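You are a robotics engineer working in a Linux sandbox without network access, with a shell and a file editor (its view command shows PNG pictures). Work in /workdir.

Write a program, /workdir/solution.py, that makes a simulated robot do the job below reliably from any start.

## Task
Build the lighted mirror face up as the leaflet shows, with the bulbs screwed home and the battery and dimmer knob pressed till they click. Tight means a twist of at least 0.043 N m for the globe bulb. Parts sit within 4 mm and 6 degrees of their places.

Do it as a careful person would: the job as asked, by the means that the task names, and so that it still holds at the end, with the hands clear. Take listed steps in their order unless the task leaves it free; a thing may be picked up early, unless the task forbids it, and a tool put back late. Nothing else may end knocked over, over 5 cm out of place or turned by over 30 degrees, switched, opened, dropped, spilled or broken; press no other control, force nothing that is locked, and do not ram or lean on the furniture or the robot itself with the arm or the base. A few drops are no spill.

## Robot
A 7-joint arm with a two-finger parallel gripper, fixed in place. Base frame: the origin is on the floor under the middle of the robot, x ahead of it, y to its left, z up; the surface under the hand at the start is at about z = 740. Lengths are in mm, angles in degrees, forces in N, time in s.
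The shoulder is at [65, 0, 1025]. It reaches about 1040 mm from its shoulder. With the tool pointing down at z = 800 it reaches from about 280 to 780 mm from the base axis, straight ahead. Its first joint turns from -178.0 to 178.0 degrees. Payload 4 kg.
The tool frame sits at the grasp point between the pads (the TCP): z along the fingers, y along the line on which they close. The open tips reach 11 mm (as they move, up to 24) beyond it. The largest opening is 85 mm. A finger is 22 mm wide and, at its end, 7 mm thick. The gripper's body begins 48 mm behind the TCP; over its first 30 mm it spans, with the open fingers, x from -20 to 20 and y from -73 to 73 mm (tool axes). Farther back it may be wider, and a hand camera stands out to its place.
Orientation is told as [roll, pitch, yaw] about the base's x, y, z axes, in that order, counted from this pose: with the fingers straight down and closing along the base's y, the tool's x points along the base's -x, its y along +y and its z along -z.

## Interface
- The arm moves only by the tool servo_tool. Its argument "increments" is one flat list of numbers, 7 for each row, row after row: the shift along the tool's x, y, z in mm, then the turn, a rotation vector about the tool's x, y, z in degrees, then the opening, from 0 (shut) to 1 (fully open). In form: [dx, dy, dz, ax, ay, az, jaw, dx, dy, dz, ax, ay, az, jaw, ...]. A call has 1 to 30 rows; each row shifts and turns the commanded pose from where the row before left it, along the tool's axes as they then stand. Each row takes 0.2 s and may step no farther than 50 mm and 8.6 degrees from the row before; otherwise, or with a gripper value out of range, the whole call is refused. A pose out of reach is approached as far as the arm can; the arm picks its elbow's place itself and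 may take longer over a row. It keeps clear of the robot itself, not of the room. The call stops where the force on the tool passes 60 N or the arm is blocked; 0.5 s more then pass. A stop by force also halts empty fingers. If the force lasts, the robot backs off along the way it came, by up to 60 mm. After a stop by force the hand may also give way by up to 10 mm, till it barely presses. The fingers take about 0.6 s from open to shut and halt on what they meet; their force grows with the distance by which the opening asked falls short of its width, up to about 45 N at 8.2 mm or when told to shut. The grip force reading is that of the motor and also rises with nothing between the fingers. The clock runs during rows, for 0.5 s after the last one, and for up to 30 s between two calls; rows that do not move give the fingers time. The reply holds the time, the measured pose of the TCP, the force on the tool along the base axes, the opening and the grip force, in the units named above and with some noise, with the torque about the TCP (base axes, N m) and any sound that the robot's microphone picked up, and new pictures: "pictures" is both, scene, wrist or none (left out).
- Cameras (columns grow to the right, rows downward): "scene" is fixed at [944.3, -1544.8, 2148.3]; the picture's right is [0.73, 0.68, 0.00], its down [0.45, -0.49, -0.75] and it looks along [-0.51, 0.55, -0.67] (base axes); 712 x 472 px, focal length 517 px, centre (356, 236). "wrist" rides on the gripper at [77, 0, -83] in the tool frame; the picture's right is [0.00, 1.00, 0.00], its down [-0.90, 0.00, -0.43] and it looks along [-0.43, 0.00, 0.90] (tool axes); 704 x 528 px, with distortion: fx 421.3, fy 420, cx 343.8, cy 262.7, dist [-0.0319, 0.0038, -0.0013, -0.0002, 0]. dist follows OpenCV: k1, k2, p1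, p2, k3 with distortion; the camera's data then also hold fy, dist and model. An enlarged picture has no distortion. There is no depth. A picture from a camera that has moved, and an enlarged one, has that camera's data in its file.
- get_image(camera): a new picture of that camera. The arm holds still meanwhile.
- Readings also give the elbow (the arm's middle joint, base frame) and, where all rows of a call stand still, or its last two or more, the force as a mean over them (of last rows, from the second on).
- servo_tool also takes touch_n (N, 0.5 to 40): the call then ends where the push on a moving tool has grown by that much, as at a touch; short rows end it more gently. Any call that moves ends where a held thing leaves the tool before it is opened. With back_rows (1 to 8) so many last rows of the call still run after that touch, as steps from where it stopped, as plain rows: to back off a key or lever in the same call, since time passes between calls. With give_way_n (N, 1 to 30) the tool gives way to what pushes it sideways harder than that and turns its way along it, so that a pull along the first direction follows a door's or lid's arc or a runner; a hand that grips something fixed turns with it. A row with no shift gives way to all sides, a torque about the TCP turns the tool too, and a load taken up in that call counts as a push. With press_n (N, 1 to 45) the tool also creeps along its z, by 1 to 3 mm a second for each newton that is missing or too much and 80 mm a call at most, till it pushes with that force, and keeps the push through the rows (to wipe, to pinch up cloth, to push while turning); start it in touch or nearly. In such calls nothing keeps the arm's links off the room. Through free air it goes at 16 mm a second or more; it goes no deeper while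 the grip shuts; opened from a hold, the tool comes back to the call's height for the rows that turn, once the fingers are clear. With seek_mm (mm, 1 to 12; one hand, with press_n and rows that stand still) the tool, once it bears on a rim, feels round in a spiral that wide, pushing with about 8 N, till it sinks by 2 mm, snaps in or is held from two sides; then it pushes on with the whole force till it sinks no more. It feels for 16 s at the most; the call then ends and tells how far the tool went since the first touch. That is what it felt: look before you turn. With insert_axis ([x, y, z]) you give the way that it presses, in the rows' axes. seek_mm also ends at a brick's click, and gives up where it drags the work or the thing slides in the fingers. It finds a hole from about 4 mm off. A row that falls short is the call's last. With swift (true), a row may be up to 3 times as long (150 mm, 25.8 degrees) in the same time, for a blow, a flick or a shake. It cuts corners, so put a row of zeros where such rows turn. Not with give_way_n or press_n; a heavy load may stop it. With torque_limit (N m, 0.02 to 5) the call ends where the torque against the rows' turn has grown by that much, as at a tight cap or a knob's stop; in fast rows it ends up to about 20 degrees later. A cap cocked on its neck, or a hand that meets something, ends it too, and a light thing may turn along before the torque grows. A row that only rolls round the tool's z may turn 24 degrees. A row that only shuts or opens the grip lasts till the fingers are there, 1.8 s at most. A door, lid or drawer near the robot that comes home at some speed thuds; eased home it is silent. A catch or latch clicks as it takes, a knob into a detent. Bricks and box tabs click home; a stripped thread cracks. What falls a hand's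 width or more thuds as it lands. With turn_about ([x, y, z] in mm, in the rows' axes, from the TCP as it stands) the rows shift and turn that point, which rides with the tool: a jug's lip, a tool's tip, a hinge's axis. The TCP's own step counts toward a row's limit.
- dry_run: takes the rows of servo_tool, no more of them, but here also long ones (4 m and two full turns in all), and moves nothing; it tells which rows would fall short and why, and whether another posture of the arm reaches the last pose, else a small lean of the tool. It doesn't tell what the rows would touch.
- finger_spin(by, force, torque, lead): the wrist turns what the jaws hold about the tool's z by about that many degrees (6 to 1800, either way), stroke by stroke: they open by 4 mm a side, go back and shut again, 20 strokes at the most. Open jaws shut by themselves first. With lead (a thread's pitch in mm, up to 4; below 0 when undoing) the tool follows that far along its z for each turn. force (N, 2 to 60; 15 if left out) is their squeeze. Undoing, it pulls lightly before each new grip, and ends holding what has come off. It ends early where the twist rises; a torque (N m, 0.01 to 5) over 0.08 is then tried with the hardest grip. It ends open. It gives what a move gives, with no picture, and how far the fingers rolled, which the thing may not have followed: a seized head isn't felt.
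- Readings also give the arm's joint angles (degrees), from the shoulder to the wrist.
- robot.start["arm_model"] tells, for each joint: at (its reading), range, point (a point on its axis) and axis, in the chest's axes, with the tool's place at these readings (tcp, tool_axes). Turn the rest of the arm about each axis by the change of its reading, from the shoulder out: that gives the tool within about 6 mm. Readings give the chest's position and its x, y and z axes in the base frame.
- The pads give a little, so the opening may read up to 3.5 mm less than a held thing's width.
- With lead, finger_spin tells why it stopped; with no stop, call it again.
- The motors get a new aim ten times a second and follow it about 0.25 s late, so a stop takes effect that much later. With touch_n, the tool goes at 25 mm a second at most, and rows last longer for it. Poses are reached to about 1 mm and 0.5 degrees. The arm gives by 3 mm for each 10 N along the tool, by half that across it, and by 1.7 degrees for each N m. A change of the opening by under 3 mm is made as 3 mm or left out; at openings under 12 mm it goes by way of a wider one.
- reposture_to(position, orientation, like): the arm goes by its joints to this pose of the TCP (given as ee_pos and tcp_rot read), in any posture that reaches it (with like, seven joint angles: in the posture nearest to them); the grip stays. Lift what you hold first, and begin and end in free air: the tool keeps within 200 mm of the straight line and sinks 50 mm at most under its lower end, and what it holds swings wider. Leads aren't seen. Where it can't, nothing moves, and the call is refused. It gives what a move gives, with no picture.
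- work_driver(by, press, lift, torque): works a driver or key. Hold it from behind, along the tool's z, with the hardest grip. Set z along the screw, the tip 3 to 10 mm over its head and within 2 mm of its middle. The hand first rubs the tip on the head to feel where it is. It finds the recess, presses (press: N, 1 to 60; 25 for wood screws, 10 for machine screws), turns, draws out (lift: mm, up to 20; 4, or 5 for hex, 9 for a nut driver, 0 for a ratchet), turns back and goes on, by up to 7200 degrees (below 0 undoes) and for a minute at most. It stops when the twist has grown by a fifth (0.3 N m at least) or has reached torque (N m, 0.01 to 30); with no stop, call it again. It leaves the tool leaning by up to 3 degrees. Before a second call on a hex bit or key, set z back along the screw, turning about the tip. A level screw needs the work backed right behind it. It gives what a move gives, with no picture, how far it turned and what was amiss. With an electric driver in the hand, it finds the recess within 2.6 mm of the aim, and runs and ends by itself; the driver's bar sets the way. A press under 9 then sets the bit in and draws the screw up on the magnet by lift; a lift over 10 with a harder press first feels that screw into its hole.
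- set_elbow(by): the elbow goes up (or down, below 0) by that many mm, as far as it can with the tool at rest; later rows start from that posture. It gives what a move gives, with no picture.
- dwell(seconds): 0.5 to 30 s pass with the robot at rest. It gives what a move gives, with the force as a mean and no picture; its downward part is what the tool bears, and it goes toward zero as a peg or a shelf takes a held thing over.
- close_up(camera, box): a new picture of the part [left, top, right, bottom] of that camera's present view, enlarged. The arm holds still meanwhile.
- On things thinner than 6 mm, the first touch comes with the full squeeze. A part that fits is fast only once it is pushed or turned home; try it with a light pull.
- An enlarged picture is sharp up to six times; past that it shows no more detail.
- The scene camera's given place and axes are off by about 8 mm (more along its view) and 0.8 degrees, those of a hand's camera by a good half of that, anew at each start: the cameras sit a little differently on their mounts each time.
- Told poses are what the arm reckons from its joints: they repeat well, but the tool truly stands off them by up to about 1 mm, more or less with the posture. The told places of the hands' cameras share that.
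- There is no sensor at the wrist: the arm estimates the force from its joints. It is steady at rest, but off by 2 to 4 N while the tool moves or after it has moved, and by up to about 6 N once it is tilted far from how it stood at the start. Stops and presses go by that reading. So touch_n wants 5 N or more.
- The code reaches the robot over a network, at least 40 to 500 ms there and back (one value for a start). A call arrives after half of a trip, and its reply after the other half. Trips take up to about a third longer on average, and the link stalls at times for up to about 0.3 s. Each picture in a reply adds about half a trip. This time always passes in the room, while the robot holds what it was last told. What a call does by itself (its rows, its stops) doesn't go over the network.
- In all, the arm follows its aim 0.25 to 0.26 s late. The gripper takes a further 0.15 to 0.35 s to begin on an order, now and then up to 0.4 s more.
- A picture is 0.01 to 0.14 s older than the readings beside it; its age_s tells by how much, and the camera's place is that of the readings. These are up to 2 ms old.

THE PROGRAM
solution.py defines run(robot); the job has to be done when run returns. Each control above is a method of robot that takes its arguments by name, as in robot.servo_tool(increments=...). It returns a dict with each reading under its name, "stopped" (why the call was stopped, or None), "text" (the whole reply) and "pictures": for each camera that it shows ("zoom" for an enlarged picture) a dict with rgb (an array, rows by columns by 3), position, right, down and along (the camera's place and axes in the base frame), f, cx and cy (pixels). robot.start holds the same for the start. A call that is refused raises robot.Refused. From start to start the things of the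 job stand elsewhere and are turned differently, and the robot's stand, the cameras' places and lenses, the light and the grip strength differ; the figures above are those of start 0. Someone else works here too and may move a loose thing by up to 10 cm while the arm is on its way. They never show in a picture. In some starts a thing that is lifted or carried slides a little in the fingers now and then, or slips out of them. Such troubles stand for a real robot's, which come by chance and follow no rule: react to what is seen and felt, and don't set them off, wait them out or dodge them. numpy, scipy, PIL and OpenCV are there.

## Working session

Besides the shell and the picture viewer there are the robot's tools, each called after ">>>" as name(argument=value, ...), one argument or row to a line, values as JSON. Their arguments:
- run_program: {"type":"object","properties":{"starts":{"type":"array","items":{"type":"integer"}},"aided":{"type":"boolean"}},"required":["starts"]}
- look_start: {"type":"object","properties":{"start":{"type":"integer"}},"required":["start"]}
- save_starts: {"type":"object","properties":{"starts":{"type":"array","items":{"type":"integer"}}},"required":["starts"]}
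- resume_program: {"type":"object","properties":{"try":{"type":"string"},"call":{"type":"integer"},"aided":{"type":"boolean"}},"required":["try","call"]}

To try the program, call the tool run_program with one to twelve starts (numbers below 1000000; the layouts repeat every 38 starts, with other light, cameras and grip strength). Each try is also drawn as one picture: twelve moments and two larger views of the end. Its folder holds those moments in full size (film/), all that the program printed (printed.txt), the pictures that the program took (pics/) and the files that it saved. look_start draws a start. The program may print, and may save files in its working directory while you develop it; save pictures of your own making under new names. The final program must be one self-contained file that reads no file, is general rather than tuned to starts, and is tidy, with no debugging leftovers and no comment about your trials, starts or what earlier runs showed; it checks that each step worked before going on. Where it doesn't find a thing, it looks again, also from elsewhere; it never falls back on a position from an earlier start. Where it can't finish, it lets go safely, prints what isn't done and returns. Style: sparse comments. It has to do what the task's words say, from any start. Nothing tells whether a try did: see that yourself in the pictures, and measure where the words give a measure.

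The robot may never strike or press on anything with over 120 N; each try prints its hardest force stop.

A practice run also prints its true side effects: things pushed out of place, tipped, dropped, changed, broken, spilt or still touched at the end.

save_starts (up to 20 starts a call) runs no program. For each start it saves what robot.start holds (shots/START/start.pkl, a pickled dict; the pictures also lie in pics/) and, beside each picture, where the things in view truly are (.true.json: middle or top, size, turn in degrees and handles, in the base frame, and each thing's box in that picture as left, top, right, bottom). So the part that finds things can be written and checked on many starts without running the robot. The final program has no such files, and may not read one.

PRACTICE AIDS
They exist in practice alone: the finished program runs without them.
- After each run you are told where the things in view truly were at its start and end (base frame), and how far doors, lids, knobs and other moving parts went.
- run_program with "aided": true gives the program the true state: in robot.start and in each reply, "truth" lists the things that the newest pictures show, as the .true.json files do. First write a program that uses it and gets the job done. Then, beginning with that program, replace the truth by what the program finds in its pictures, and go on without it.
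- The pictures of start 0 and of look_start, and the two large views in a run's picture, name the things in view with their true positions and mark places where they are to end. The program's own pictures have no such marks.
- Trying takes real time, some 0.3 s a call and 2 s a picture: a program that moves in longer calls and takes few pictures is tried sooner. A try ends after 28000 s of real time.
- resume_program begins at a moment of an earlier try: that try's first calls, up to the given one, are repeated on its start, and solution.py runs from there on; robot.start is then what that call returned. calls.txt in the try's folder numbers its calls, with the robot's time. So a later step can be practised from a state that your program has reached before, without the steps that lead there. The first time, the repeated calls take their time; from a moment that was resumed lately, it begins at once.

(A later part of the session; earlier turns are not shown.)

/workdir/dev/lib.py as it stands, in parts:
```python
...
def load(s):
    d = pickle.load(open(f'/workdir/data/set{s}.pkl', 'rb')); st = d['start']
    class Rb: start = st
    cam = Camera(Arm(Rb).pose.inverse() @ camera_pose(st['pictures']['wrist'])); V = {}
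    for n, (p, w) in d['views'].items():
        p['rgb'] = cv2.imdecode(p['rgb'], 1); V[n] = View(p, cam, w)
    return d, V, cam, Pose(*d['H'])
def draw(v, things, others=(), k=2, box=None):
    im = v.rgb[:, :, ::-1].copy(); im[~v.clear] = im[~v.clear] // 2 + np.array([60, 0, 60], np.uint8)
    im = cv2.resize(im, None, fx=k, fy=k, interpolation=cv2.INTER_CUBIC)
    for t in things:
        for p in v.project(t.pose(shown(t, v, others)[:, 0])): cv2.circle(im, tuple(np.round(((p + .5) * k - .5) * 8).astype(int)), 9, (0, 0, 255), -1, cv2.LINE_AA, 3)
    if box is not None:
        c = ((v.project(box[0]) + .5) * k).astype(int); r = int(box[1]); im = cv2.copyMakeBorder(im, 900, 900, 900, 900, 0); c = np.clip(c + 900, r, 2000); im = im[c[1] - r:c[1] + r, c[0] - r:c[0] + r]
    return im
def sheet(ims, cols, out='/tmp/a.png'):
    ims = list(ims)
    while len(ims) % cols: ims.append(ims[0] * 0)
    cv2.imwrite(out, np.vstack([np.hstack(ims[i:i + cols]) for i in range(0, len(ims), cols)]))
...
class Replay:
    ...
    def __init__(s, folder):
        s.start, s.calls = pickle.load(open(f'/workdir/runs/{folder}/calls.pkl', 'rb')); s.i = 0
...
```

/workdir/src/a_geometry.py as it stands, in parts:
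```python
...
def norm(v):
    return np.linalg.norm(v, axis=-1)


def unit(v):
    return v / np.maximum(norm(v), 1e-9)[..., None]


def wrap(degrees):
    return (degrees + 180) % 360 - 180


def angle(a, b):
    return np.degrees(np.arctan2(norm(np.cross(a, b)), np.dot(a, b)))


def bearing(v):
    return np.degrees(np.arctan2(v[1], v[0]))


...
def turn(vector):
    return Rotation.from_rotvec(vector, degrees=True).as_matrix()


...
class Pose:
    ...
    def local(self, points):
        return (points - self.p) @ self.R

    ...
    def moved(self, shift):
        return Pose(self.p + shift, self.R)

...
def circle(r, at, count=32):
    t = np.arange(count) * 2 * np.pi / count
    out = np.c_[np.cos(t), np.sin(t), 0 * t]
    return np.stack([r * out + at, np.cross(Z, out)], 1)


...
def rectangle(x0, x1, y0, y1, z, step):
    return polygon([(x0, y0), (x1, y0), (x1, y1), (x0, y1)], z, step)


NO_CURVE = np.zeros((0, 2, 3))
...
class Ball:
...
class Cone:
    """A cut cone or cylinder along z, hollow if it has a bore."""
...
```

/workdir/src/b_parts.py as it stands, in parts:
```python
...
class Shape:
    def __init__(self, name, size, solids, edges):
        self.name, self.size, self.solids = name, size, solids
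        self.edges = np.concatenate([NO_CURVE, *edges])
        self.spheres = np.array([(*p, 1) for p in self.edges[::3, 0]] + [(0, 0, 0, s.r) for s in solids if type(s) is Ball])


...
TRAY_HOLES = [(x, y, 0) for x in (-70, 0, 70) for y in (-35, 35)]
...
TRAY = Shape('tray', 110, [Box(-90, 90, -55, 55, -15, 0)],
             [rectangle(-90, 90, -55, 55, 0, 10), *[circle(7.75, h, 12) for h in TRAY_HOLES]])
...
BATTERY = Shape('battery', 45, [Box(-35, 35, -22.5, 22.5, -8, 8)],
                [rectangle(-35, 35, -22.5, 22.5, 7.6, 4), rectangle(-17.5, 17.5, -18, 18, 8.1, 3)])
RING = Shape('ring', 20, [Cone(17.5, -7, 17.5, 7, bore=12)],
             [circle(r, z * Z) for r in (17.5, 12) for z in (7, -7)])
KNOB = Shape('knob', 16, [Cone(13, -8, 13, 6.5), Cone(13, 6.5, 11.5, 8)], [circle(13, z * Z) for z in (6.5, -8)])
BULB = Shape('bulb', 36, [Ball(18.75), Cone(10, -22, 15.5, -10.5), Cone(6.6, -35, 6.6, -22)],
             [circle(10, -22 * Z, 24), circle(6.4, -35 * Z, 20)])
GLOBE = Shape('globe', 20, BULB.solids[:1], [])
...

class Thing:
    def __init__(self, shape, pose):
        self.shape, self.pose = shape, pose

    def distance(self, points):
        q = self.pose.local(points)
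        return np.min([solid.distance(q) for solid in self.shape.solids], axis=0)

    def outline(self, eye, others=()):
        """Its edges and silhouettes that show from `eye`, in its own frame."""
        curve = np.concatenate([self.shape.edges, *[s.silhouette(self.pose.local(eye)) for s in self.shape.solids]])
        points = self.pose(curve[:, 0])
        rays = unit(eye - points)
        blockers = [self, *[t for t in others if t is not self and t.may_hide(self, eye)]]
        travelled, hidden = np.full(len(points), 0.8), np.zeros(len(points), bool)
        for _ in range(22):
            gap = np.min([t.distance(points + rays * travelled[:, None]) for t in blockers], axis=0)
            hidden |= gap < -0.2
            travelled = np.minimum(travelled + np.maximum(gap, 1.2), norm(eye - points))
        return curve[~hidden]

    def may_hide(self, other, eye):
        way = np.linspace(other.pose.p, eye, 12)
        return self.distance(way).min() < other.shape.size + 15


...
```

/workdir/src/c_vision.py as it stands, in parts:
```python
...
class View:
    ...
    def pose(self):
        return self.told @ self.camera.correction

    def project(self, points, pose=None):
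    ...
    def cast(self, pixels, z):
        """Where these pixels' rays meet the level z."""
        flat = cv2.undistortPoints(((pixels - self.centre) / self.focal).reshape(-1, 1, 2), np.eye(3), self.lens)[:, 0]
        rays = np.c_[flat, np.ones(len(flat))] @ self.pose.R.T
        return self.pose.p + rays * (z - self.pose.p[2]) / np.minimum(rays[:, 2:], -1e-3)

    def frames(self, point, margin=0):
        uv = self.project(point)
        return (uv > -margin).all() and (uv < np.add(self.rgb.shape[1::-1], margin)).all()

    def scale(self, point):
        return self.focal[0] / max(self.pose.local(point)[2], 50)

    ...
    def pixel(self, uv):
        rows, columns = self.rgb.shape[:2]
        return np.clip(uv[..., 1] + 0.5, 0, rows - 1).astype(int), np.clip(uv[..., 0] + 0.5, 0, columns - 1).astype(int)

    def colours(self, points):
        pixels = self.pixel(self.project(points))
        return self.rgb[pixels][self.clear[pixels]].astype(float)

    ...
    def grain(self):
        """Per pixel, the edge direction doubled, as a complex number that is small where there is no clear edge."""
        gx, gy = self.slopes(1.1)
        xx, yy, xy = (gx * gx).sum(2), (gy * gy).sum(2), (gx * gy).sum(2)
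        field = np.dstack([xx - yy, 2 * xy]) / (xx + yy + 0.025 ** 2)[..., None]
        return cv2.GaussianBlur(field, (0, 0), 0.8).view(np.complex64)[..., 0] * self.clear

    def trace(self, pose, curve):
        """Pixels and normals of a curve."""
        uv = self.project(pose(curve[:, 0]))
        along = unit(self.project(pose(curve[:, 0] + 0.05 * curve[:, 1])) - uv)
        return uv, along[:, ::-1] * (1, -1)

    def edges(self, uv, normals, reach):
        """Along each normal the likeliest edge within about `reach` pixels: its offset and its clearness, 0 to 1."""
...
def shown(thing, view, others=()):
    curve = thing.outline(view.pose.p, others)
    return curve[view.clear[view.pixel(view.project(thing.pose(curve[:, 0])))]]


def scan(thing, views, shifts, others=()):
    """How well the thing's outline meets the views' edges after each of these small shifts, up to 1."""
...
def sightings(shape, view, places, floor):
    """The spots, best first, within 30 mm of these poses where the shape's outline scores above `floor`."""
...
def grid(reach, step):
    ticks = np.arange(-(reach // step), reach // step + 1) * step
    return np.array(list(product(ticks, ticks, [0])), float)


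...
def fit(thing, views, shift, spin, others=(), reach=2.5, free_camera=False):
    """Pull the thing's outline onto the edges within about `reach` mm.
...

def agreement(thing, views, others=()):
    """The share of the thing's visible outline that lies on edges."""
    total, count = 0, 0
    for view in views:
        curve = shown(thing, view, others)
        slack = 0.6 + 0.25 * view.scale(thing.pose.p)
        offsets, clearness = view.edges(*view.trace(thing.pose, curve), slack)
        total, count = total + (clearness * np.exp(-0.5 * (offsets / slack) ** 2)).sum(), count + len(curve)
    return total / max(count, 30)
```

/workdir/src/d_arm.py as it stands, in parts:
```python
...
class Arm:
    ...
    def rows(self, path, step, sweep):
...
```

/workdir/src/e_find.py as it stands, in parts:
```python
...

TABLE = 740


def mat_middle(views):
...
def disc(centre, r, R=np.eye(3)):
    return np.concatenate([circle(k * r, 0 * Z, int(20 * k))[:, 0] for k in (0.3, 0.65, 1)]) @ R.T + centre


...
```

```bash
cd /workdir && python - <<'EOF'
import re
s=open('src/b_parts.py').read()
s=s.replace("""BULB = Shape('bulb', 36, [Ball(18.75), Cone(10, -22, 15.5, -10.5), Cone(6.6, -35, 6.6, -22)],
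             [circle(10, -22 * Z, 24), circle(6.4, -35 * Z, 20)])""","""BULB = Shape('bulb', 36, [Ball(18.8), Cone(10.2, -21.8, 15.8, -10.5), Thread(6.6, -35, 6.6, -21.8)],
             [circle(10.1, -21.8 * Z)], [(0, 0, -z, 6.6) for z in (25, 29.5)])""")
s=s.replace("""    def __init__(self, name, size, solids, edges):
        self.name, self.size, self.solids = name, size, solids
        self.edges = np.concatenate([NO_CURVE, *edges])
        self.spheres = np.array([(*p, 1) for p in self.edges[::3, 0]] + [(0, 0, 0, s.r) for s in solids if type(s) is Ball])
""","""    def __init__(self, name, size, solids, edges, spheres=()):
        self.name, self.size, self.solids = name, size, solids
        self.edges = np.concatenate([NO_CURVE, *edges])
        self.spheres = np.array([(*p, 0) for p in self.edges[::3, 0]] + list(spheres))
""").replace("[(0, 0, -z, 6.6) for z in (25, 29.5)])","[(0, 0, 0, 19), (0, 0, -25, 6.6), (0, 0, -29.5, 6.6)])")
open('src/b_parts.py','w').write(s)
s=open('src/a_geometry.py').read()
s+='''

class Thread(Cone):
    """Too shiny to show a steady outline."""

    def silhouette(self, eye):
        return NO_CURVE
'''
open('src/a_geometry.py','w').write(s)
EOF
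cat > /tmp/t6.py <<'EOF'
exec(open('/workdir/dev/lib.py').read())
for s in (24,22,33):
    things, frame, table, cam, views, close, T = pickle.load(open(f'data/ex{s}.pkl','rb'))
    for shape,key,z in ((RING,'ring',12),(KNOB,'knob',13),(GLOBE,'bulb',28)):
        t0=time.time(); rows=[]
        for i,v in enumerate(views[:1]+views[5:]):
            for sc,p in sightings(shape,v,[Pose(frame((u,w,z))) for u in range(-450,500,60) for w in range(-220,270,60)],.5):
                tr=min(T,key=lambda t:norm(v.project(np.array(t['centre']))-v.project(p.p))); d=norm(v.project(np.array(tr['centre']))-v.project(p.p))/v.scale(p.p)
                c=v.colours(disc(p.p+(8*Z if key=='knob' else 0),9 if key=='knob' else 13))
                if len(c)<20: continue
                m=np.median(c,0); rows.append((sc,i,tr['name'].split()[-1] if d<14 else '-',m,np.round(c.mean(1).std()/m.mean(),2),np.round(frame.local(p.p)[:2]),round(agreement(Thing(shape,p),[v],things),2)))
        print(s,key,round(time.time()-t0,1), 'white',np.median(views[0].colours(things[0].pose(grid(60,20))),0))
        good=[r for r in rows if r[2]==key]; bad=sorted([r for r in rows if r[2]!=key and (key=='ring' or r[2]!='ring')],key=lambda r:-r[0])
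        for r in sorted(good,key=lambda r:r[0])[::max(1,len(good)//5)]+bad[:5]: print('   ',round(float(r[0]),2),*r[1:])
EOF
python /tmp/t6.py
```

```text
24 ring 2.1 white [255. 247. 215.]
    0.53 3 ring [188.  165.5 138. ] 0.5 [313. -97.] 0.52
    0.82 0 ring [113.  85.  61.] 0.99 [413.  23.] 0.56
    0.85 6 ring [85. 67. 32.] 0.12 [313. -97.] 0.75
    0.86 5 ring [122.  92.  66.] 0.88 [222. -76.] 0.73
    0.91 4 ring [77. 78. 53.] 0.71 [314. -96.] 0.57
    0.93 4 ring [79. 75. 54.] 0.63 [ 253. -138.] 0.83
    0.74 0 - [111.  91.  76.] 0.58 [104. -68.] 0.0
    0.63 2 knob [93. 82. 72.] 0.23 [-120. -172.] 0.36
    0.62 0 bulb [255. 234. 202.] 0.05 [161. -48.] 0.1
    0.61 4 bulb [255. 248. 211.] 0.05 [157. -44.] 0.21
    0.6 0 - [119.  97.  80.] 0.6 [106.   7.] 0.0
24 knob 1.9 white [255. 247. 215.]
    0.77 3 knob [58. 47. 40.] 0.03 [-122. -171.] 0.61
    0.79 2 knob [99. 85. 75.] 0.05 [-122. -170.] 0.59
    0.82 1 knob [54. 43. 36.] 0.03 [-121. -172.] 0.62
    0.84 0 knob [45. 35. 30.] 0.03 [-122. -171.] 0.77
    0.88 0 - [77. 58. 48.] 0.62 [103. -67.] 0.0
    0.83 0 - [86. 68. 54.] 0.48 [104.   9.] 0.0
    0.78 7 - [81. 64. 54.] 0.39 [87. 66.] 0.0
    0.74 0 - [72. 55. 44.] 0.52 [104.  83.] 0.0
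    0.72 2 - [57. 43. 35.] 0.85 [-97. -53.] 0.0
24 bulb 1.3 white [255. 247. 215.]
    0.61 5 bulb [181. 133.  98.] 0.36 [258.  65.] 0.17
    0.7 4 bulb [255. 240. 204.] 0.1 [259.   9.] 0.52
    0.76 6 bulb [255. 250. 216.] 0.04 [301. 209.] 0.39
    0.83 0 bulb [255. 235. 201.] 0.08 [157. -50.] 0.36
    0.85 6 bulb [254. 220. 181.] 0.05 [375. -55.] 0.34
    0.9 6 bulb [255. 252. 217.] 0.04 [248.  71.] 0.55
    0.67 2 - [87. 69. 56.] 1.22 [-105.   92.] 0.16
    0.66 4 - [90. 67. 56.] 1.21 [104.  17.] 0.0
    0.65 3 - [79. 61. 50.] 0.89 [112.  14.] 0.12
    0.64 1 - [255. 255. 254.] 0.0 [-165.   32.] 0.06
    0.62 1 - [97. 80. 68.] 0.99 [-96.  83.] 0.09
22 ring 1.8 white [241. 227. 202.]
    0.52 0 ring [96. 59. 14.] 0.29 [ 257. -202.] 0.44
    0.67 5 ring [94. 58. 15.] 0.33 [ 136. -203.] 0.44
    0.84 6 ring [73.5 60.  25. ] 0.13 [ 322. -137.] 0.54
    0.87 0 ring [107.  71.  55.] 1.06 [379. -91.] 0.53
    0.91 0 ring [89. 68. 53.] 0.73 [310. -86.] 0.64
    0.96 5 ring [145. 101.  62.] 0.43 [ 320. -139.] 0.71
    0.65 0 - [88. 77. 68.] 0.74 [101. -63.] 0.0
    0.64 0 bulb [241. 221. 193.] 0.06 [ 197. -204.] 0.16
    0.62 5 bulb [254. 242. 211.] 0.05 [ 190. -203.] 0.31
    0.62 4 bulb [242. 224. 196.] 0.06 [ 196. -203.] 0.2
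    0.59 6 bulb [249. 230. 201.] 0.03 [363.  84.] 0.22
22 knob 1.8 white [241. 227. 202.]
    0.84 0 - [55. 45. 38.] 0.67 [100. -61.] 0.0
    0.83 7 - [57. 47. 39.] 0.47 [90. 63.] 0.0
    0.81 7 - [49. 41. 33.] 0.41 [ 90. -14.] 0.0
    0.73 3 - [33. 22. 15.] 1.44 [118. -51.] 0.0
    0.73 0 - [44. 34. 24.] 0.86 [100.  16.] 0.0
22 bulb 1.3 white [241. 227. 202.]
    0.61 3 bulb [222. 203. 179.] 0.14 [267.   9.] 0.44
    0.72 5 bulb [249. 225. 196.] 0.12 [251.  80.] 0.32
    0.77 0 bulb [226. 206. 183.] 0.12 [333.   6.] 0.47
    0.81 0 bulb [236. 217. 193.] 0.09 [260.   7.] 0.42
    0.91 7 bulb [234.5 218.  191. ] 0.05 [331.  -6.] 0.55
    0.71 0 - [69. 58. 47.] 1.31 [108.  84.] 0.24
    0.66 4 - [59.5 50.  42. ] 1.25 [104.  88.] 0.0
    0.66 1 - [240. 240. 241.] 0.03 [-165.   40.] 0.07
    0.65 0 - [115. 103.  96.] 0.66 [107. -65.] 0.13
    0.63 3 - [70. 59. 49.] 0.85 [113.  13.] 0.08
33 ring 1.8 white [226. 220. 209.]
    0.5 3 ring [189.  165.5 143. ] 0.39 [ 320. -139.] 0.45
    0.71 0 ring [74. 67. 49.] 0.94 [376.  31.] 0.51
    0.82 6 ring [66. 61. 26.] 0.19 [ 380. -101.] 0.57
    0.86 0 ring [99. 72. 54.] 0.93 [ 322. -137.] 0.59
    0.92 4 ring [77. 64. 51.] 0.73 [ 322. -138.] 0.71
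    0.95 5 ring [138. 100.  59.] 0.48 [ 380. -101.] 0.61
    0.65 7 bulb [252. 242. 225.] 0.06 [143.  47.] 0.15
    0.64 0 - [93. 83. 72.] 0.54 [111. -61.] 0.0
    0.61 2 knob [91. 87. 83.] 0.25 [-136. -140.] 0.39
    0.57 0 bulb [219. 202. 184.] 0.11 [151.  58.] 0.16
    0.57 7 - [98. 83. 75.] 0.52 [90. 62.] 0.0
33 knob 1.8 white [226. 220. 209.]
    0.68 1 knob [54. 46. 42.] 0.03 [-136. -140.] 0.37
    0.74 2 knob [97. 90. 86.] 0.14 [-139. -143.] 0.42
    0.81 3 knob [53. 46. 43.] 0.04 [-137. -142.] 0.6
    0.81 0 knob [41. 36. 33.] 0.03 [-137. -142.] 0.75
    0.86 0 - [54. 47. 41.] 0.54 [110. -60.] 0.0
    0.82 7 - [58. 47. 42.] 0.38 [ 89. -13.] 0.0
    0.78 7 - [66. 55. 49.] 0.38 [89. 65.] 0.0
    0.77 4 - [40. 29. 19.] 1.15 [ 94. -53.] 0.0
    0.75 7 - [44. 35. 30.] 0.41 [ 90. -89.] 0.0
33 bulb 1.3 white [226. 220. 209.]
    0.59 4 bulb [233. 216. 199.] 0.07 [259.  15.] 0.21
    0.7 6 bulb [251. 232. 212.] 0.09 [218. 170.] 0.39
    0.73 0 bulb [215. 197. 177.] 0.13 [147.  48.] 0.32
    0.78 7 bulb [245. 225. 206.] 0.08 [435. 141.] 0.52
    0.84 4 bulb [231. 215. 199.] 0.09 [313. -47.] 0.52
    0.93 6 bulb [254. 241. 222.] 0.05 [250.  -3.] 0.35
    0.8 2 - [70. 59. 53.] 1.26 [-106.   91.] 0.01
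    0.65 0 - [77. 63. 55.] 0.82 [110.   9.] 0.15
    0.64 3 - [67. 58. 50.] 0.87 [113. -60.] 0.02
    0.63 1 - [250. 249. 254.] 0.02 [-166.   33.] 0.03
    0.63 7 - [71. 61. 54.] 0.91 [101. -84.] 0.09
```

```bash
cd /workdir && python - <<'EOF'
s=open('src/c_vision.py').read()
a=s.index('def agreement(')
s=s[:a]+'''def support(thing, views, others=(), slack=0.25):
    """For each visible point of the thing's outline, how well it lies on an edge, 0 to 1."""
    shares = []
    for view in views:
        pixels = 0.6 + slack * view.scale(thing.pose.p)
        offsets, clearness = view.edges(*view.trace(thing.pose, shown(thing, view, others)), pixels)
        shares.append(clearness * np.exp(-0.5 * (offsets / pixels) ** 2))
    return np.concatenate(shares)


def agreement(thing, views, others=()):
    shares = support(thing, views, others)
    return shares.sum() / max(len(shares), 30)
'''
open('src/c_vision.py','w').write(s)
s=open('src/e_find.py').read()
s+='''

def coloured_like(shape, pose, view):
    """Bulbs are evenly light, the knob is evenly dark, the battery is blue, and a ring is none of these."""
    spots = {KNOB: disc(8 * Z, 9), BATTERY: np.r_[disc((27, 0, 8), 6), disc((-27, 0, 8), 6)]}.get(shape, disc(0, 13))
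    colours = view.colours(pose(spots))
    if len(colours) < 10:
        return False
    typical, (dim, bright) = np.median(colours, 0), np.percentile(colours.mean(1), (15, 85))
    light = dim > max(100, 0.65 * bright) and typical.min() > 0.6 * typical.max()
    dark = bright < min(170, 1.6 * dim + 8) and typical.min() > 0.5 * typical.max()
    return {BULB: light, KNOB: dark, BATTERY: blue(typical), RING: not light}[shape]


def blue(rgb):
    return (rgb[..., 2] > 1.3 * rgb[..., 0] + 5) & (rgb[..., 2] > 1.13 * rgb[..., 1] + 3)


def guesses(shape, view, frame):
    """Scored poses at which one picture suggests this kind of part."""
    if shape is BATTERY:
        mask = cv2.morphologyEx(blue(cv2.blur(view.rgb, (3, 3))).astype(np.uint8), cv2.MORPH_CLOSE, np.ones((5, 5)))
        blobs, _ = cv2.findContours(cv2.dilate(mask * view.clear, np.ones((3, 3))), cv2.RETR_EXTERNAL, cv2.CHAIN_APPROX_NONE)
        for blob in filter(lambda b: cv2.contourArea(b) > 150, blobs):
            middle, sides, yaw = cv2.minAreaRect(view.cast(blob[:, 0], frame.p[2] + 20)[:, :2].astype(np.float32))
            if min(sides) > 20 and max(sides) < 110:
                yield sides[0] * sides[1], Pose((*middle, frame.p[2] + 13), turn((yaw + 90 * (sides[1] > sides[0])) * Z))
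    else:
        places = [Pose(frame((u, v, 28 if shape is BULB else 12))) for u in range(-510, 600, 60) for v in range(-220, 330, 60)]
        yield from sightings(GLOBE if shape is BULB else shape, view, places, 0.55)


def best_views(thing, views, others):
    views = [view for view in views if view.frames(thing.pose.p, 10)]
    return sorted(views, key=lambda v: -len(shown(thing, v, others)) * v.scale(thing.pose.p))[:4]


def refine(thing, views, others, reach, depth):
    """Fit a small part that is within about `reach` mm sideways and `depth` mm in height of its pose."""
    probe = Thing(GLOBE if thing.shape is BULB else thing.shape, thing.pose)
    others = [t for t in others if t is not thing]
    for wide, deep, step in ((reach, depth, 2), (3, 2, 1)):
        shifts = np.concatenate([grid(wide, step) + z * Z for z in np.arange(-deep, deep + 1, 2 * step)])
        scores = scan(probe, views, shifts, others) - 0.003 * norm(shifts)
        probe.pose = probe.pose.moved(shifts[scores.argmax()])
    tries = [Thing(thing.shape, probe.pose)]
    if thing.shape is BULB:
        fit(probe, views, 2, 0.01, others)
        turns = [thing.pose.R] + [turn(a * Z) @ turn(tilt * Y) for tilt in (68, 100, 135) for a in range(0, 360, 15)]
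        tries = [Thing(BULB, Pose(probe.pose.p, R)) for R in turns]
        tries[1:] = sorted(tries[1:], key=lambda t: -(support(t, views[:3], others, 1) - 0.4).sum())[:2]
    for attempt in tries:
        fit(attempt, views, 2, (6, 6, 6 if thing.shape is BATTERY else 0.01), others)
    thing.pose = max(tries, key=lambda t: (support(t, views, others) - 0.25).sum()).pose
    return confirmed(thing, views, others)


def confirmed(thing, views, others):
    score = agreement(thing, views, others)
    return score * (score > 0.42) * any(coloured_like(thing.shape, thing.pose, view) for view in views)


def find_small(shape, views, frame, known):
    """Parts of this kind that are not among the known things, the clearest first."""
    found = []
    for _, pose, view in sorted([(*g, v) for v in views for g in guesses(shape, v, frame)], key=lambda g: -g[0]):
        others = known + [thing for _, thing in found]
        ray = np.linspace(pose.p, view.pose.p, 60)
        if coloured_like(shape, pose, view) and all(
                norm(ray - t.pose.p).min() > 17 if t.shape in KIT else t.distance(ray[1:]).min() > 0 for t in others):
            thing = Thing(shape, pose)
            score = refine(thing, best_views(thing, views, others), others, 12, 16 if shape is BULB else 4)
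            if score and all(t.distance(thing.pose.p[None]) > 3 and norm(t.pose.p - thing.pose.p) > 24 for t in others):
                found.append((score, thing))
    return [thing for _, thing in sorted(found, key=lambda f: -f[0])]
'''
open('src/e_find.py','w').write(s)
s=open('src/b_parts.py').read()
s=s.replace("\n\n\nclass Thing:","\nKIT = {BATTERY: 1, BULB: 6, RING: 6, KNOB: 1}\n\n\nclass Thing:")
open('src/b_parts.py','w').write(s)
EOF
cat >> dev/lib.py <<'EOF'
def rebind(things):
    for t in things: t.shape = globals()[t.shape.name.upper()]
def compare(th, T):
    key = {'battery': 'pack'}.get(th.shape.name, th.shape.name); c = th.pose((0, 0, -8 * (th.shape is BULB)))
    t = min([t for t in T if t['name'].endswith(key)], key=lambda t: norm(c - t['centre']), default=None)
    if t is None: return 'no truth'
    return f"{th.shape.name} err {np.round(c - t['centre'], 1)} tilt {angle(th.pose.R[:, 2], Z):.0f}/{t['tilt']}" + (f" yaw {wrap(2 * (bearing(th.pose.R[:, 0]) - t['yaw'])) / 2:.1f}" if key == 'pack' else '')
EOF
cat > /tmp/t7.py <<'EOF'
exec(open('/workdir/dev/lib.py').read())
for s in (24,22,33):
    things, frame, table, cam, views, close, T = pickle.load(open(f'data/ex{s}.pkl','rb')); rebind(things)
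    vs=views[:1]+views[5:]
    for shape in KIT:
        t0=time.time(); f=find_small(shape,vs,frame,things); things+=f
        print(s,shape.name,len(f),round(time.time()-t0,1))
        for t in f: print('    ',compare(t,T), round(agreement(t,best_views(t,vs,things),things),2))
    print([frame.local(np.array(t['centre'])) for t in T if 'knob' in t['name']])
    for a,b,t in close:
        th=min(things,key=lambda h:norm(h.pose.p-t['centre']))
        if th.shape in KIT: t0=time.time(); sc=refine(th,[a,b],things,8,4); print('  close',compare(th,T),round(sc,2),round(time.time()-t0,1))
EOF
python /tmp/t7.py
```

```text
24 battery 1 0.3
     battery err [ 0.9 -0.7 -0. ] tilt 3/0 yaw 0.5 0.62
24 bulb 6 15.4
     bulb err [-0.1  0.2 -0.5] tilt 69/68 0.9
     bulb err [-0.2  0.1 -0.5] tilt 69/68 0.89
     bulb err [-0.2  0.4 -0.5] tilt 68/68 0.86
     bulb err [-0.4  0.6 -0.4] tilt 1/0 0.82
     bulb err [-0.2  0.7 -0.8] tilt 1/0 0.81
     bulb err [-0.5  0.3 -0.2] tilt 1/0 0.79
24 ring 6 3.0
     ring err [-0.3 -0.1 -0.6] tilt 1/0 0.84
     ring err [ 0.4  0.4 -1. ] tilt 1/0 0.83
     ring err [-0.2  0.6 -0.7] tilt 1/0 0.79
     ring err [ 0.3  0.2 -0.2] tilt 1/0 0.78
     ring err [ 0.   0.5 -0.9] tilt 1/0 0.76
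     ring err [ 0.5  0.7 -0.7] tilt 0/0 0.74
24 knob 1 1.9
     knob err [-0.1  0.5 -0.5] tilt 2/0 0.7
[array([-121.41, -171.43,   14.49])]
  close bulb err [-0.2  0.3 -1.1] tilt 68/68 0.9 1.2
  close ring err [-0.4 -0.  -0.8] tilt 2/0 0.78 0.2
  close bulb err [-0.4  0.4 -1.1] tilt 68/68 0.85 0.8
  close bulb err [-0.5  0.5 -0.2] tilt 1/0 0.92 1.4
  close bulb err [-0.4 -0.2 -1.5] tilt 67/68 0.95 1.7
  close battery err [ 0.3 -0.5 -2.2] tilt 4/0 yaw -0.3 0.56 0.2
  close knob err [-0.5  0.3  0.4] tilt 12/0 0.77 0.2
22 battery 1 0.3
     battery err [ 1.7 -0.2 -1.6] tilt 2/0 yaw 0.7 0.6
22 bulb 5 12.3
     bulb err [ 2.4 -0.1 -1.5] tilt 66/68 0.87
     bulb err [ 1.5 -0.1 -0.4] tilt 69/67 0.82
     bulb err [ 1.2  0.5 -1. ] tilt 2/0 0.82
     bulb err [ 1.3  0.3 -0.7] tilt 1/0 0.79
     bulb err [ 1.8 -0.5 -0.8] tilt 1/0 0.72
22 ring 6 2.8
     ring err [ 2.   0.6 -1.2] tilt 1/0 0.81
     ring err [ 2.5  0.6 -1.1] tilt 2/0 0.77
     ring err [ 2.2 -0.2 -1.3] tilt 1/0 0.77
     ring err [ 1.5 -0.  -1.2] tilt 2/0 0.75
     ring err [ 1.4  0.1 -0.8] tilt 12/11 0.67
     ring err [ 2.  -0.  -1.5] tilt 12/11 0.66
22 knob 0 1.7
[array([-181.98, -183.12,   15.12])]
  close bulb err [ 1.1 -0.  -1.4] tilt 67/67 0.93 1.0
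  close bulb err [ 0.8  0.2 -1. ] tilt 1/0 0.88 1.2
  close ring err [ 0.8 -0.  -1.4] tilt 13/11 0.69 0.2
  close bulb err [ 0.7  0.6 -0.5] tilt 2/0 0.92 1.2
  close bulb err [ 1.5 -0.3 -1.7] tilt 69/68 0.88 1.2
  close bulb err [ 0.8  0.4 -0.4] tilt 1/0 0.89 1.2
  close ring err [ 1.3 -0.2 -1.3] tilt 12/11 0.75 0.2
  close battery err [ 0.9 -0.4 -3.2] tilt 1/0 yaw 0.5 0.52 0.3
  close battery err [ 0.6 -1.  -1.6] tilt 2/0 yaw 0.7 0.59 0.3
33 battery 1 0.3
     battery err [ 0.3  0.4 -3.4] tilt 2/0 yaw 0.3 0.66
33 bulb 6 15.4
     bulb err [ 1.5 -0.1 -2.3] tilt 80/80 0.87
     bulb err [ 1.   0.9 -2.3] tilt 69/68 0.85
     bulb err [ 0.  -0.1 -1.4] tilt 1/0 0.74
     bulb err [ 0.8  0.5 -1.3] tilt 2/0 0.72
     bulb err [-7.3 -4.8 -3. ] tilt 21/95 0.54
     bulb err [-8.3 -6.6 -3.2] tilt 65/100 0.46
33 ring 5 2.8
     ring err [ 1.2  0.2 -1.8] tilt 1/0 0.78
     ring err [ 0.3  1.  -1.8] tilt 2/0 0.73
     ring err [ 0.4  0.8 -2.2] tilt 1/0 0.71
     ring err [ 1.1  0.1 -2. ] tilt 2/0 0.69
     ring err [ 1.   0.3 -2.4] tilt 12/10 0.62
33 knob 1 1.8
     knob err [-0.1  0.7 -0.5] tilt 5/0 0.71
[array([-136.64, -141.61,   14.89])]
  close bulb err [ 0.7 -0.3 -1.3] tilt 82/80 0.85 0.9
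  close ring err [ 1.  -0.3 -1.6] tilt 1/0 0.75 0.2
  close bulb err [ 0.   0.1 -2.2] tilt 101/100 0.83 1.1
  close bulb err [-0.2 -0.3 -1.6] tilt 1/0 0.88 1.2
  close ring err [ 1.1  0.  -1.5] tilt 13/10 0.64 0.2
  close bulb err [ 0.7  0.6 -2.6] tilt 65/68 0.88 0.9
  close bulb err [-0.2 -0.2 -1.6] tilt 95/95 0.87 1.9
  close battery err [ 0.2  0.  -3.6] tilt 2/0 yaw 0.1 0.62 0.2
  close knob err [ 0.4  0.4 -1. ] tilt 4/0 0.73 0.2
```

```bash
cd /workdir && cat > /tmp/t8.py <<'EOF'
exec(open('/workdir/dev/lib.py').read())
ims=[]
for s,shape,key in ((22,BULB,'bulb'),(33,RING,'ring')):
    things, frame, table, cam, views, close, T = pickle.load(open(f'data/ex{s}.pkl','rb')); rebind(things)
    vs=views[:1]+views[5:]
    if shape is RING: things+=find_small(BATTERY,vs,frame,things)+find_small(BULB,vs,frame,things)
    f=find_small(shape,vs,frame,things)
    for t in T:
        if t['name'].endswith(key) and min(norm(h.pose.p-t['centre']) for h in f)>14:
            print(t, frame.local(np.array(t['centre'])))
            for v in vs:
                g=[(round(float(sc),2),coloured_like(shape,p,v)) for sc,p in guesses(shape,v,frame) if norm(p.p-t['centre'])<25]; print(v.frames(np.array(t['centre'])),g)
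                if v.frames(np.array(t['centre'])): ims.append(draw(v,things+f,things,k=2,box=(np.array(t['centre']),120)))
# battery residuals
import collections
res=collections.defaultdict(list)
for s in (24,22,33):
    things, frame, table, cam, views, close, T = pickle.load(open(f'data/ex{s}.pkl','rb')); rebind(things)
    for a,b,t in close:
        if 'pack' in t['name'] or 'knob' in t['name']:
            th=Thing(BATTERY if 'pack' in t['name'] else KNOB,Pose(np.array(t['centre'])-Z,turn(t['yaw']*Z))); fit(th,[a,b],(2,2,.01),(.01,.01,2))
            ims+= [draw(v,[th],k=3,box=(th.pose.p,120)) if 0 else cv2.resize(draw(v,[th],k=4,box=(th.pose.p,320 if 'pack' in t['name'] else 160)),(240,240),interpolation=cv2.INTER_AREA) for v in (a,b)]
            if 'pack' in t['name']:
              for v in (a,b):
                c=shown(th,v); uv,n=v.trace(th.pose,c); o,cl=v.edges(uv,n,3)
                for i in range(len(c)):
                    p=c[i,0]; ax=int(abs(c[i,1,0])>.5); d=np.eye(3)[ax]*np.sign(p[ax])
                    if cl[i]>.5: res[(round(p[2],1),ax)].append(o[i]/((v.project(th.pose(p+d))-uv[i])@n[i]))
for k in res: print(k,len(res[k]),np.percentile(res[k],(25,50,75)))
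sheet([cv2.resize(i,(240,240)) for i in ims],7)
EOF
sed -i 's/np.clip(c + 900, r, 2000)/np.clip(c + 900, r, 4000)/' dev/lib.py; python /tmp/t8.py
```

```text
{'name': 'globe bulb', 'centre': [564.0, 315.0, 762.0], 'size': [38.0, 38.0, 54.0], 'yaw': 160.0, 'tilt': 67, 'foot_top_z': [733.0, 790.0]} [175.59 104.08  22.67]
True []
False []
False []
False []
False []
False []
True []
True []
{'name': 'trim ring', 'centre': [482.0, 291.0, 753.0], 'size': [35.0, 35.0, 14.0], 'yaw': -45.0, 'tilt': 0, 'foot_top_z': [746.0, 760.0]} [185.07 -70.07  13.97]
True []
False []
False []
True []
True []
True []
True []
True []
(np.float64(7.6), 0) 132 [-0.67 -0.45 -0.19]
(np.float64(7.6), 1) 204 [-0.65 -0.5  -0.27]
(np.float64(8.1), 0) 144 [-2.51 -2.28 -2.01]
(np.float64(8.1), 1) 126 [-0.97 -0.73 -0.56]
```

View /tmp/a.png

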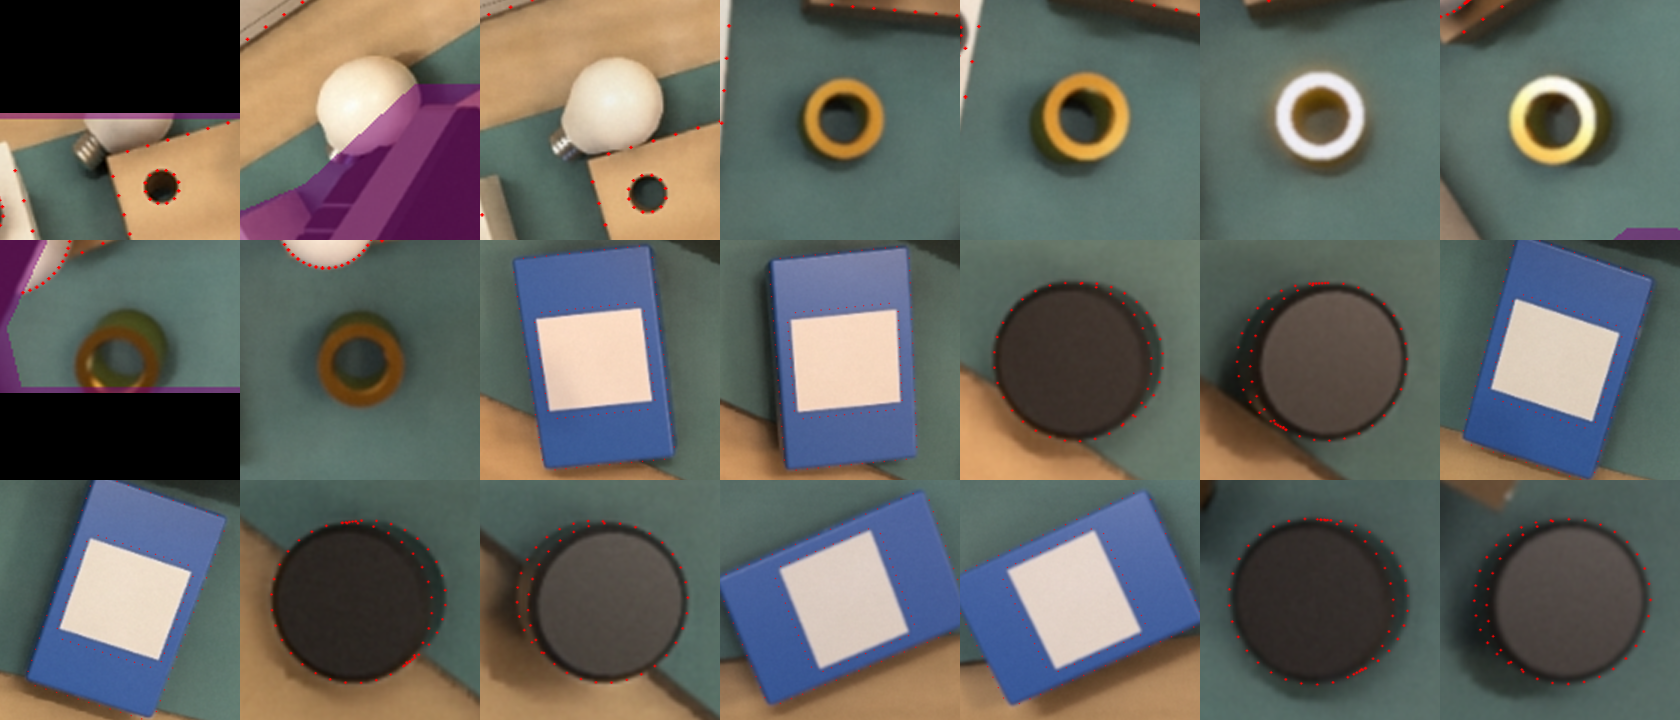

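```bash
cd /workdir && python - <<'EOF'
s=open('src/b_parts.py').read()
s=s.replace("[rectangle(-35, 35, -22.5, 22.5, 7.6, 4), rectangle(-17.5, 17.5, -18, 18, 8.1, 3)]","[rectangle(-34.6, 34.6, -22.1, 22.1, 7.6, 4), rectangle(-15.3, 15.3, -17.3, 17.3, 8.1, 3)]")
s=s.replace("""KNOB = Shape('knob', 16, [Cone(13, -8, 13, 6.5), Cone(13, 6.5, 11.5, 8)], [circle(13, z * Z) for z in (6.5, -8)])""",
"""KNOB = Shape('knob', 16, [Cone(12.9, -8, 12.9, 6.8), Cone(12.9, 6.8, 11.7, 8)],
             [circle(12.9, 6.8 * Z), circle(12.9, -7 * Z), circle(11.7, 8 * Z, 16)])""")
open('src/b_parts.py','w').write(s)
s=open('src/e_find.py').read()
s=s.replace("""        places = [Pose(frame((u, v, 28 if shape is BULB else 12))) for u in range(-510, 600, 60) for v in range(-220, 330, 60)]
""","""        places = [frame @ Pose((*cell, 28 if shape is BULB else 12)) for cell in CELLS]
""")
s=s.replace("TABLE = 740\n","TABLE = 740\nCELLS = list(product(range(-510, 600, 60), range(-210, 340, 60)))\n")
s=s.replace("""        tries[1:] = sorted(tries[1:], key=lambda t: -(support(t, views[:3], others, 1) - 0.4).sum())[:2]
""","""        tries[1:] = sorted(tries[1:], key=lambda t: -neck_score(t, views))[:2]
""").replace("for tilt in (68, 100, 135) for a in range(0, 360, 15)]","for tilt in (68, 98, 135) for a in range(0, 360, 8)]")
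s=s.replace("def refine(",'''def neck_score(bulb, views):
    total = 0
    for view in views:
        eye = bulb.pose.local(view.pose.p)
        curve = np.concatenate([BULB.edges[::2], BULB.solids[1].silhouette(eye)])
        uv, normals = view.trace(bulb.pose, curve[norm(np.cross(curve[:, 0], unit(eye))) > 19.3])
        total += (view.grain[view.pixel(uv)] @ np.conj((normals @ [1, 1j]) ** 2)).real
    return total


def refine(''')
open('src/e_find.py','w').write(s)
EOF
python /tmp/t7.py | grep -v "ring err"
```

```text
24 battery 1 0.3
     battery err [ 0.5 -0.1 -0.4] tilt 1/0 yaw -0.0 0.92
24 bulb 6 6.1
     bulb err [-0.1  0.2 -0.5] tilt 69/68 0.9
     bulb err [-0.2  0.1 -0.5] tilt 69/68 0.89
     bulb err [-0.4  0.6 -0.4] tilt 1/0 0.82
     bulb err [-0.2  0.7 -0.7] tilt 1/0 0.8
     bulb err [-0.5  0.3 -0.2] tilt 1/0 0.79
     bulb err [-1.  -6.9 -5.8] tilt 0/68 0.73
24 ring 6 3.0
24 knob 1 2.1
     knob err [-0.   0.6 -0.8] tilt 2/0 0.7
[array([-121.41, -171.43,   14.49])]
  close bulb err [-0.2  0.2 -1.1] tilt 68/68 0.89 0.5
  close bulb err [-0.4  0.4 -1.1] tilt 68/68 0.84 0.4
  close bulb err [-0.5  0.5 -0.2] tilt 1/0 0.92 0.5
  close bulb err [-0.4 -0.2 -1.5] tilt 67/68 0.95 0.6
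  close battery err [ 0.4 -0.5 -0.5] tilt 1/0 yaw -0.1 0.9 0.3
  close knob err [ 0.1  0.6 -0.3] tilt 2/0 0.74 0.2
22 battery 1 0.3
     battery err [ 1.7 -0.  -1.3] tilt 0/0 yaw 0.4 0.93
22 bulb 6 5.5
     bulb err [ 2.4 -0.1 -1.5] tilt 66/68 0.87
     bulb err [ 1.5 -0.1 -0.4] tilt 69/67 0.82
     bulb err [ 1.2  0.5 -1. ] tilt 2/0 0.82
     bulb err [ 2.4  0.1 -1.1] tilt 67/67 0.81
     bulb err [ 1.3  0.3 -0.7] tilt 1/0 0.79
     bulb err [ 1.8 -0.5 -0.8] tilt 1/0 0.72
22 ring 6 2.9
22 knob 1 1.9
     knob err [ 1.3  0.3 -2.4] tilt 1/0 0.74
[array([-181.98, -183.12,   15.12])]
  close bulb err [ 1.1 -0.  -1.3] tilt 67/67 0.93 0.4
  close bulb err [ 0.8  0.2 -1. ] tilt 1/0 0.88 0.4
  close bulb err [ 0.7  0.6 -0.6] tilt 2/0 0.92 0.4
  close bulb err [ 1.5 -0.3 -1.7] tilt 69/68 0.89 0.4
  close bulb err [ 1.8  0.2 -0.8] tilt 68/67 0.91 0.4
  close battery err [ 1.  -0.2 -1.5] tilt 0/0 yaw 0.5 0.92 0.2
  close knob err [ 0.7  0.4 -1.2] tilt 1/0 0.83 0.2
33 battery 1 0.2
     battery err [ 0.1  0.3 -1.6] tilt 1/0 yaw 0.3 0.94
33 bulb 6 5.9
     bulb err [ 1.5 -0.1 -2.3] tilt 80/80 0.87
     bulb err [ 0.  -0.1 -1.4] tilt 1/0 0.74
     bulb err [ 7.8  3.7 -7.1] tilt 2/68 0.72
     bulb err [6.2 4.4 2.9] tilt 61/0 0.67
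     bulb err [-7.3 -4.8 -3. ] tilt 21/95 0.54
     bulb err [-4.3 -0.7 -6.8] tilt 9/100 0.47
33 ring 6 2.9
33 knob 1 1.9
     knob err [ 0.   0.7 -1.2] tilt 5/0 0.66
[array([-136.64, -141.61,   14.89])]
  close bulb err [ 0.7 -0.3 -1.2] tilt 82/80 0.85 0.4
  close bulb err [-0.   0.1 -2.2] tilt 101/100 0.83 0.4
  close bulb err [-0.2 -0.3 -1.6] tilt 1/0 0.88 0.4
  close bulb err [ 0.7  0.6 -2.6] tilt 65/68 0.87 0.4
  close bulb err [-0.2 -0.2 -1.6] tilt 95/95 0.87 0.6
  close battery err [ 0.2 -0.1 -1.7] tilt 1/0 yaw 0.2 0.93 0.2
  close knob err [ 0.3  0.5 -1.3] tilt 2/0 0.71 0.2
```

```bash
cd /workdir && python - <<'EOF'
s=open('src/e_find.py').read()
a=s.index('def neck_score'); b=s.index('def confirmed')
s=s[:a]+'''def neck_score(bulb, views):
    """Evidence for the neck where it sticks out beside the globe: edges around it, the globe's colour within."""
    total = 0
    for view in views:
        eye = bulb.pose.local(view.pose.p)
        curve = np.concatenate([BULB.edges[::2], BULB.solids[1].silhouette(eye)])
        curve = curve[norm(np.cross(curve[:, 0], unit(eye))) > 20]
        uv, normals = view.trace(bulb.pose, curve)
        total += (view.grain[view.pixel(uv)] @ np.conj((normals @ [1, 1j]) ** 2)).real
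        rim = unit(curve[:, 0] - np.outer(curve[:, 0] @ unit(eye), unit(eye))) * 16.5
        inner, outer = (view.pixel(view.project(bulb.pose(points))) for points in (rim, curve[:, 0] * (0.8, 0.8, 0.97)))
        change = norm(view.rgb[inner].astype(float) - view.rgb[outer]) / (norm(view.rgb[inner].astype(float)) + 30)
        total -= (np.clip(4 * change - 0.3, 0, 1) * view.clear[outer]).sum()
    return total


def refine(thing, views, others, reach, depth):
    """Fit a small part that is within about `reach` mm sideways and `depth` mm in height of its pose."""
    probe = Thing(GLOBE if thing.shape is BULB else thing.shape, thing.pose)
    others = [t for t in others if t is not thing]
    for wide, deep, step in ((reach, depth, 2), (3, 2, 1)):
        shifts = np.concatenate([grid(wide, step) + z * Z for z in np.arange(-deep, deep + 1, 2 * step)])
        scores = scan(probe, views, shifts, others) - 0.003 * norm(shifts)
        probe.pose = probe.pose.moved(shifts[scores.argmax()])
    turns = [thing.pose.R]
    if thing.shape is BULB:
        fit(probe, views, 2, 0.01, others)
        turns = bulb_turns(probe.pose.p, views, others)
    tries = [Thing(thing.shape, Pose(probe.pose.p, R)) for R in turns]
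    for attempt in tries:
        spin = 0.5 if thing.shape is BULB and attempt.pose.R[2, 2] > 0.99 else 6
        fit(attempt, views, 2, (spin, spin, 6 if thing.shape is BATTERY else 0.01), others)
    thing.pose = max(tries, key=lambda t: (support(t, views, others) - 0.25).sum()).pose
    return confirmed(thing, views, others)


def bulb_turns(centre, views, others):
    """The likeliest ways for a bulb to point, given the centre of its globe."""
    for thing in others:
        if thing.shape is TRAY and norm(np.add(TRAY_HOLES, 22 * Z) - thing.pose.local(centre)).min() < 7:
            return [np.eye(3)]
    bulbs = [Thing(BULB, Pose(centre, turn(a * Z) @ turn(tilt * Y))) for tilt in (68, 98, 135) for a in range(0, 360, 8)]
    bulbs = sorted(bulbs, key=lambda b: -neck_score(b, views))[:10]
    return [b.pose.R for b in sorted(bulbs, key=lambda b: -(support(b, views, others, 0.8) - 0.3).sum())[:2]]


'''+s[b:]
open('src/e_find.py','w').write(s)
EOF
python /tmp/t7.py | grep  "bulb"
```

```text
24 bulb 6 6.0
     bulb err [-0.1  0.2 -0.5] tilt 69/68 0.9
     bulb err [-0.2  0.1 -0.5] tilt 69/68 0.89
     bulb err [-0.1  0.3 -0.6] tilt 68/68 0.86
     bulb err [-0.3  0.6 -0.4] tilt 0/0 0.82
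     bulb err [-0.1  0.6 -0.7] tilt 0/0 0.8
     bulb err [-0.4  0.5 -0.2] tilt 0/0 0.79
  close bulb err [-0.2  0.2 -1.1] tilt 68/68 0.89 0.5
  close bulb err [-0.4  0.4 -1.1] tilt 68/68 0.84 0.4
  close bulb err [-0.3  0.5 -0.2] tilt 0/0 0.92 0.3
  close bulb err [-0.4 -0.2 -1.5] tilt 67/68 0.95 0.7
22 bulb 6 5.0
     bulb err [ 2.4 -0.1 -1.5] tilt 66/68 0.87
     bulb err [ 1.2  0.2 -1. ] tilt 0/0 0.82
     bulb err [ 1.5 -0.1 -0.4] tilt 69/67 0.82
     bulb err [ 2.4  0.1 -1.1] tilt 67/67 0.82
     bulb err [ 1.2  0.2 -0.7] tilt 0/0 0.79
     bulb err [ 1.8 -0.5 -0.8] tilt 0/0 0.72
  close bulb err [ 1.  -0.  -1.3] tilt 67/67 0.92 0.5
  close bulb err [ 0.8  0.1 -1. ] tilt 0/0 0.88 0.2
  close bulb err [ 0.7  0.3 -0.5] tilt 0/0 0.92 0.2
  close bulb err [ 1.5 -0.3 -1.7] tilt 69/68 0.89 0.5
  close bulb err [ 1.8  0.2 -0.8] tilt 68/67 0.91 0.5
33 bulb 6 8.6
     bulb err [ 1.5 -0.1 -2.3] tilt 80/80 0.86
     bulb err [ 1.   0.8 -2.2] tilt 70/68 0.86
     bulb err [ 0.1  0.2 -1.5] tilt 96/95 0.82
     bulb err [ 0.1 -0.2 -1.4] tilt 0/0 0.74
     bulb err [ 0.4  0.6 -1.4] tilt 0/0 0.72
     bulb err [ 1.4  0.8 -2.8] tilt 60/100 0.48
  close bulb err [ 0.7 -0.2 -1.8] tilt 75/80 0.85 0.5
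  close bulb err [-0.8 -0.5  0.5] tilt 122/100 0.6 0.5
  close bulb err [-0.  -0.4 -1.6] tilt 0/0 0.88 0.2
  close bulb err [ 0.7  0.6 -2.6] tilt 65/68 0.87 0.5
  close bulb err [-2.  -0.5  3.4] tilt 133/95 0.58 0.7
```

```bash
cd /workdir && python - <<'EOF'
s=open('src/e_find.py').read()
a=s.index("    bulbs = [Thing(BULB, Pose(centre, turn(a * Z)"); b=s.index('def confirmed')
s=s[:a]+'''    turns = []
    for tilt in (68, 84, 100, 135):
        bulbs = [Thing(BULB, Pose(centre, turn(a * Z) @ turn(tilt * Y))) for a in range(0, 360, 8)]
        bulbs = sorted(bulbs, key=lambda b: -neck_score(b, views))[:4]
        turns += [((support(b, views, others, 0.6) - 0.3).sum(), b.pose.R) for b in bulbs]
    return [R for _, R in sorted(turns, key=lambda t: -t[0])[:2]]


'''+s[b:]
open('src/e_find.py','w').write(s)
EOF
python /tmp/t7.py | grep  "bulb" | grep -v " 0/0"
```

```text
24 bulb 6 6.8
     bulb err [-0.1  0.2 -0.5] tilt 69/68 0.9
     bulb err [-0.2  0.1 -0.5] tilt 69/68 0.89
     bulb err [-0.1  0.3 -0.6] tilt 68/68 0.86
  close bulb err [-0.2  0.2 -1.1] tilt 68/68 0.89 0.6
  close bulb err [-0.4  0.4 -1.1] tilt 68/68 0.84 0.5
  close bulb err [-0.4 -0.2 -1.5] tilt 67/68 0.95 0.8
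22 bulb 6 5.9
     bulb err [ 2.4 -0.1 -1.5] tilt 66/68 0.87
     bulb err [ 1.5 -0.1 -0.4] tilt 69/67 0.82
     bulb err [ 2.4  0.1 -1.1] tilt 67/67 0.82
  close bulb err [ 1.  -0.  -1.3] tilt 67/67 0.92 0.6
  close bulb err [ 1.5 -0.3 -1.7] tilt 69/68 0.89 0.6
  close bulb err [ 1.8  0.2 -0.8] tilt 68/67 0.91 0.6
33 bulb 6 7.5
     bulb err [ 1.5 -0.1 -2.3] tilt 80/80 0.87
     bulb err [ 1.   0.8 -2.2] tilt 70/68 0.86
     bulb err [ 1.4  0.8 -2.8] tilt 60/100 0.48
     bulb err [ 1.  -0.   0.6] tilt 60/95 0.45
  close bulb err [ 0.7 -0.3 -1.2] tilt 83/80 0.85 0.5
  close bulb err [-0.   0.1 -2.2] tilt 101/100 0.83 0.6
  close bulb err [ 0.7  0.6 -2.6] tilt 65/68 0.87 0.5
  close bulb err [-0.2 -0.2 -1.6] tilt 95/95 0.87 0.9
```

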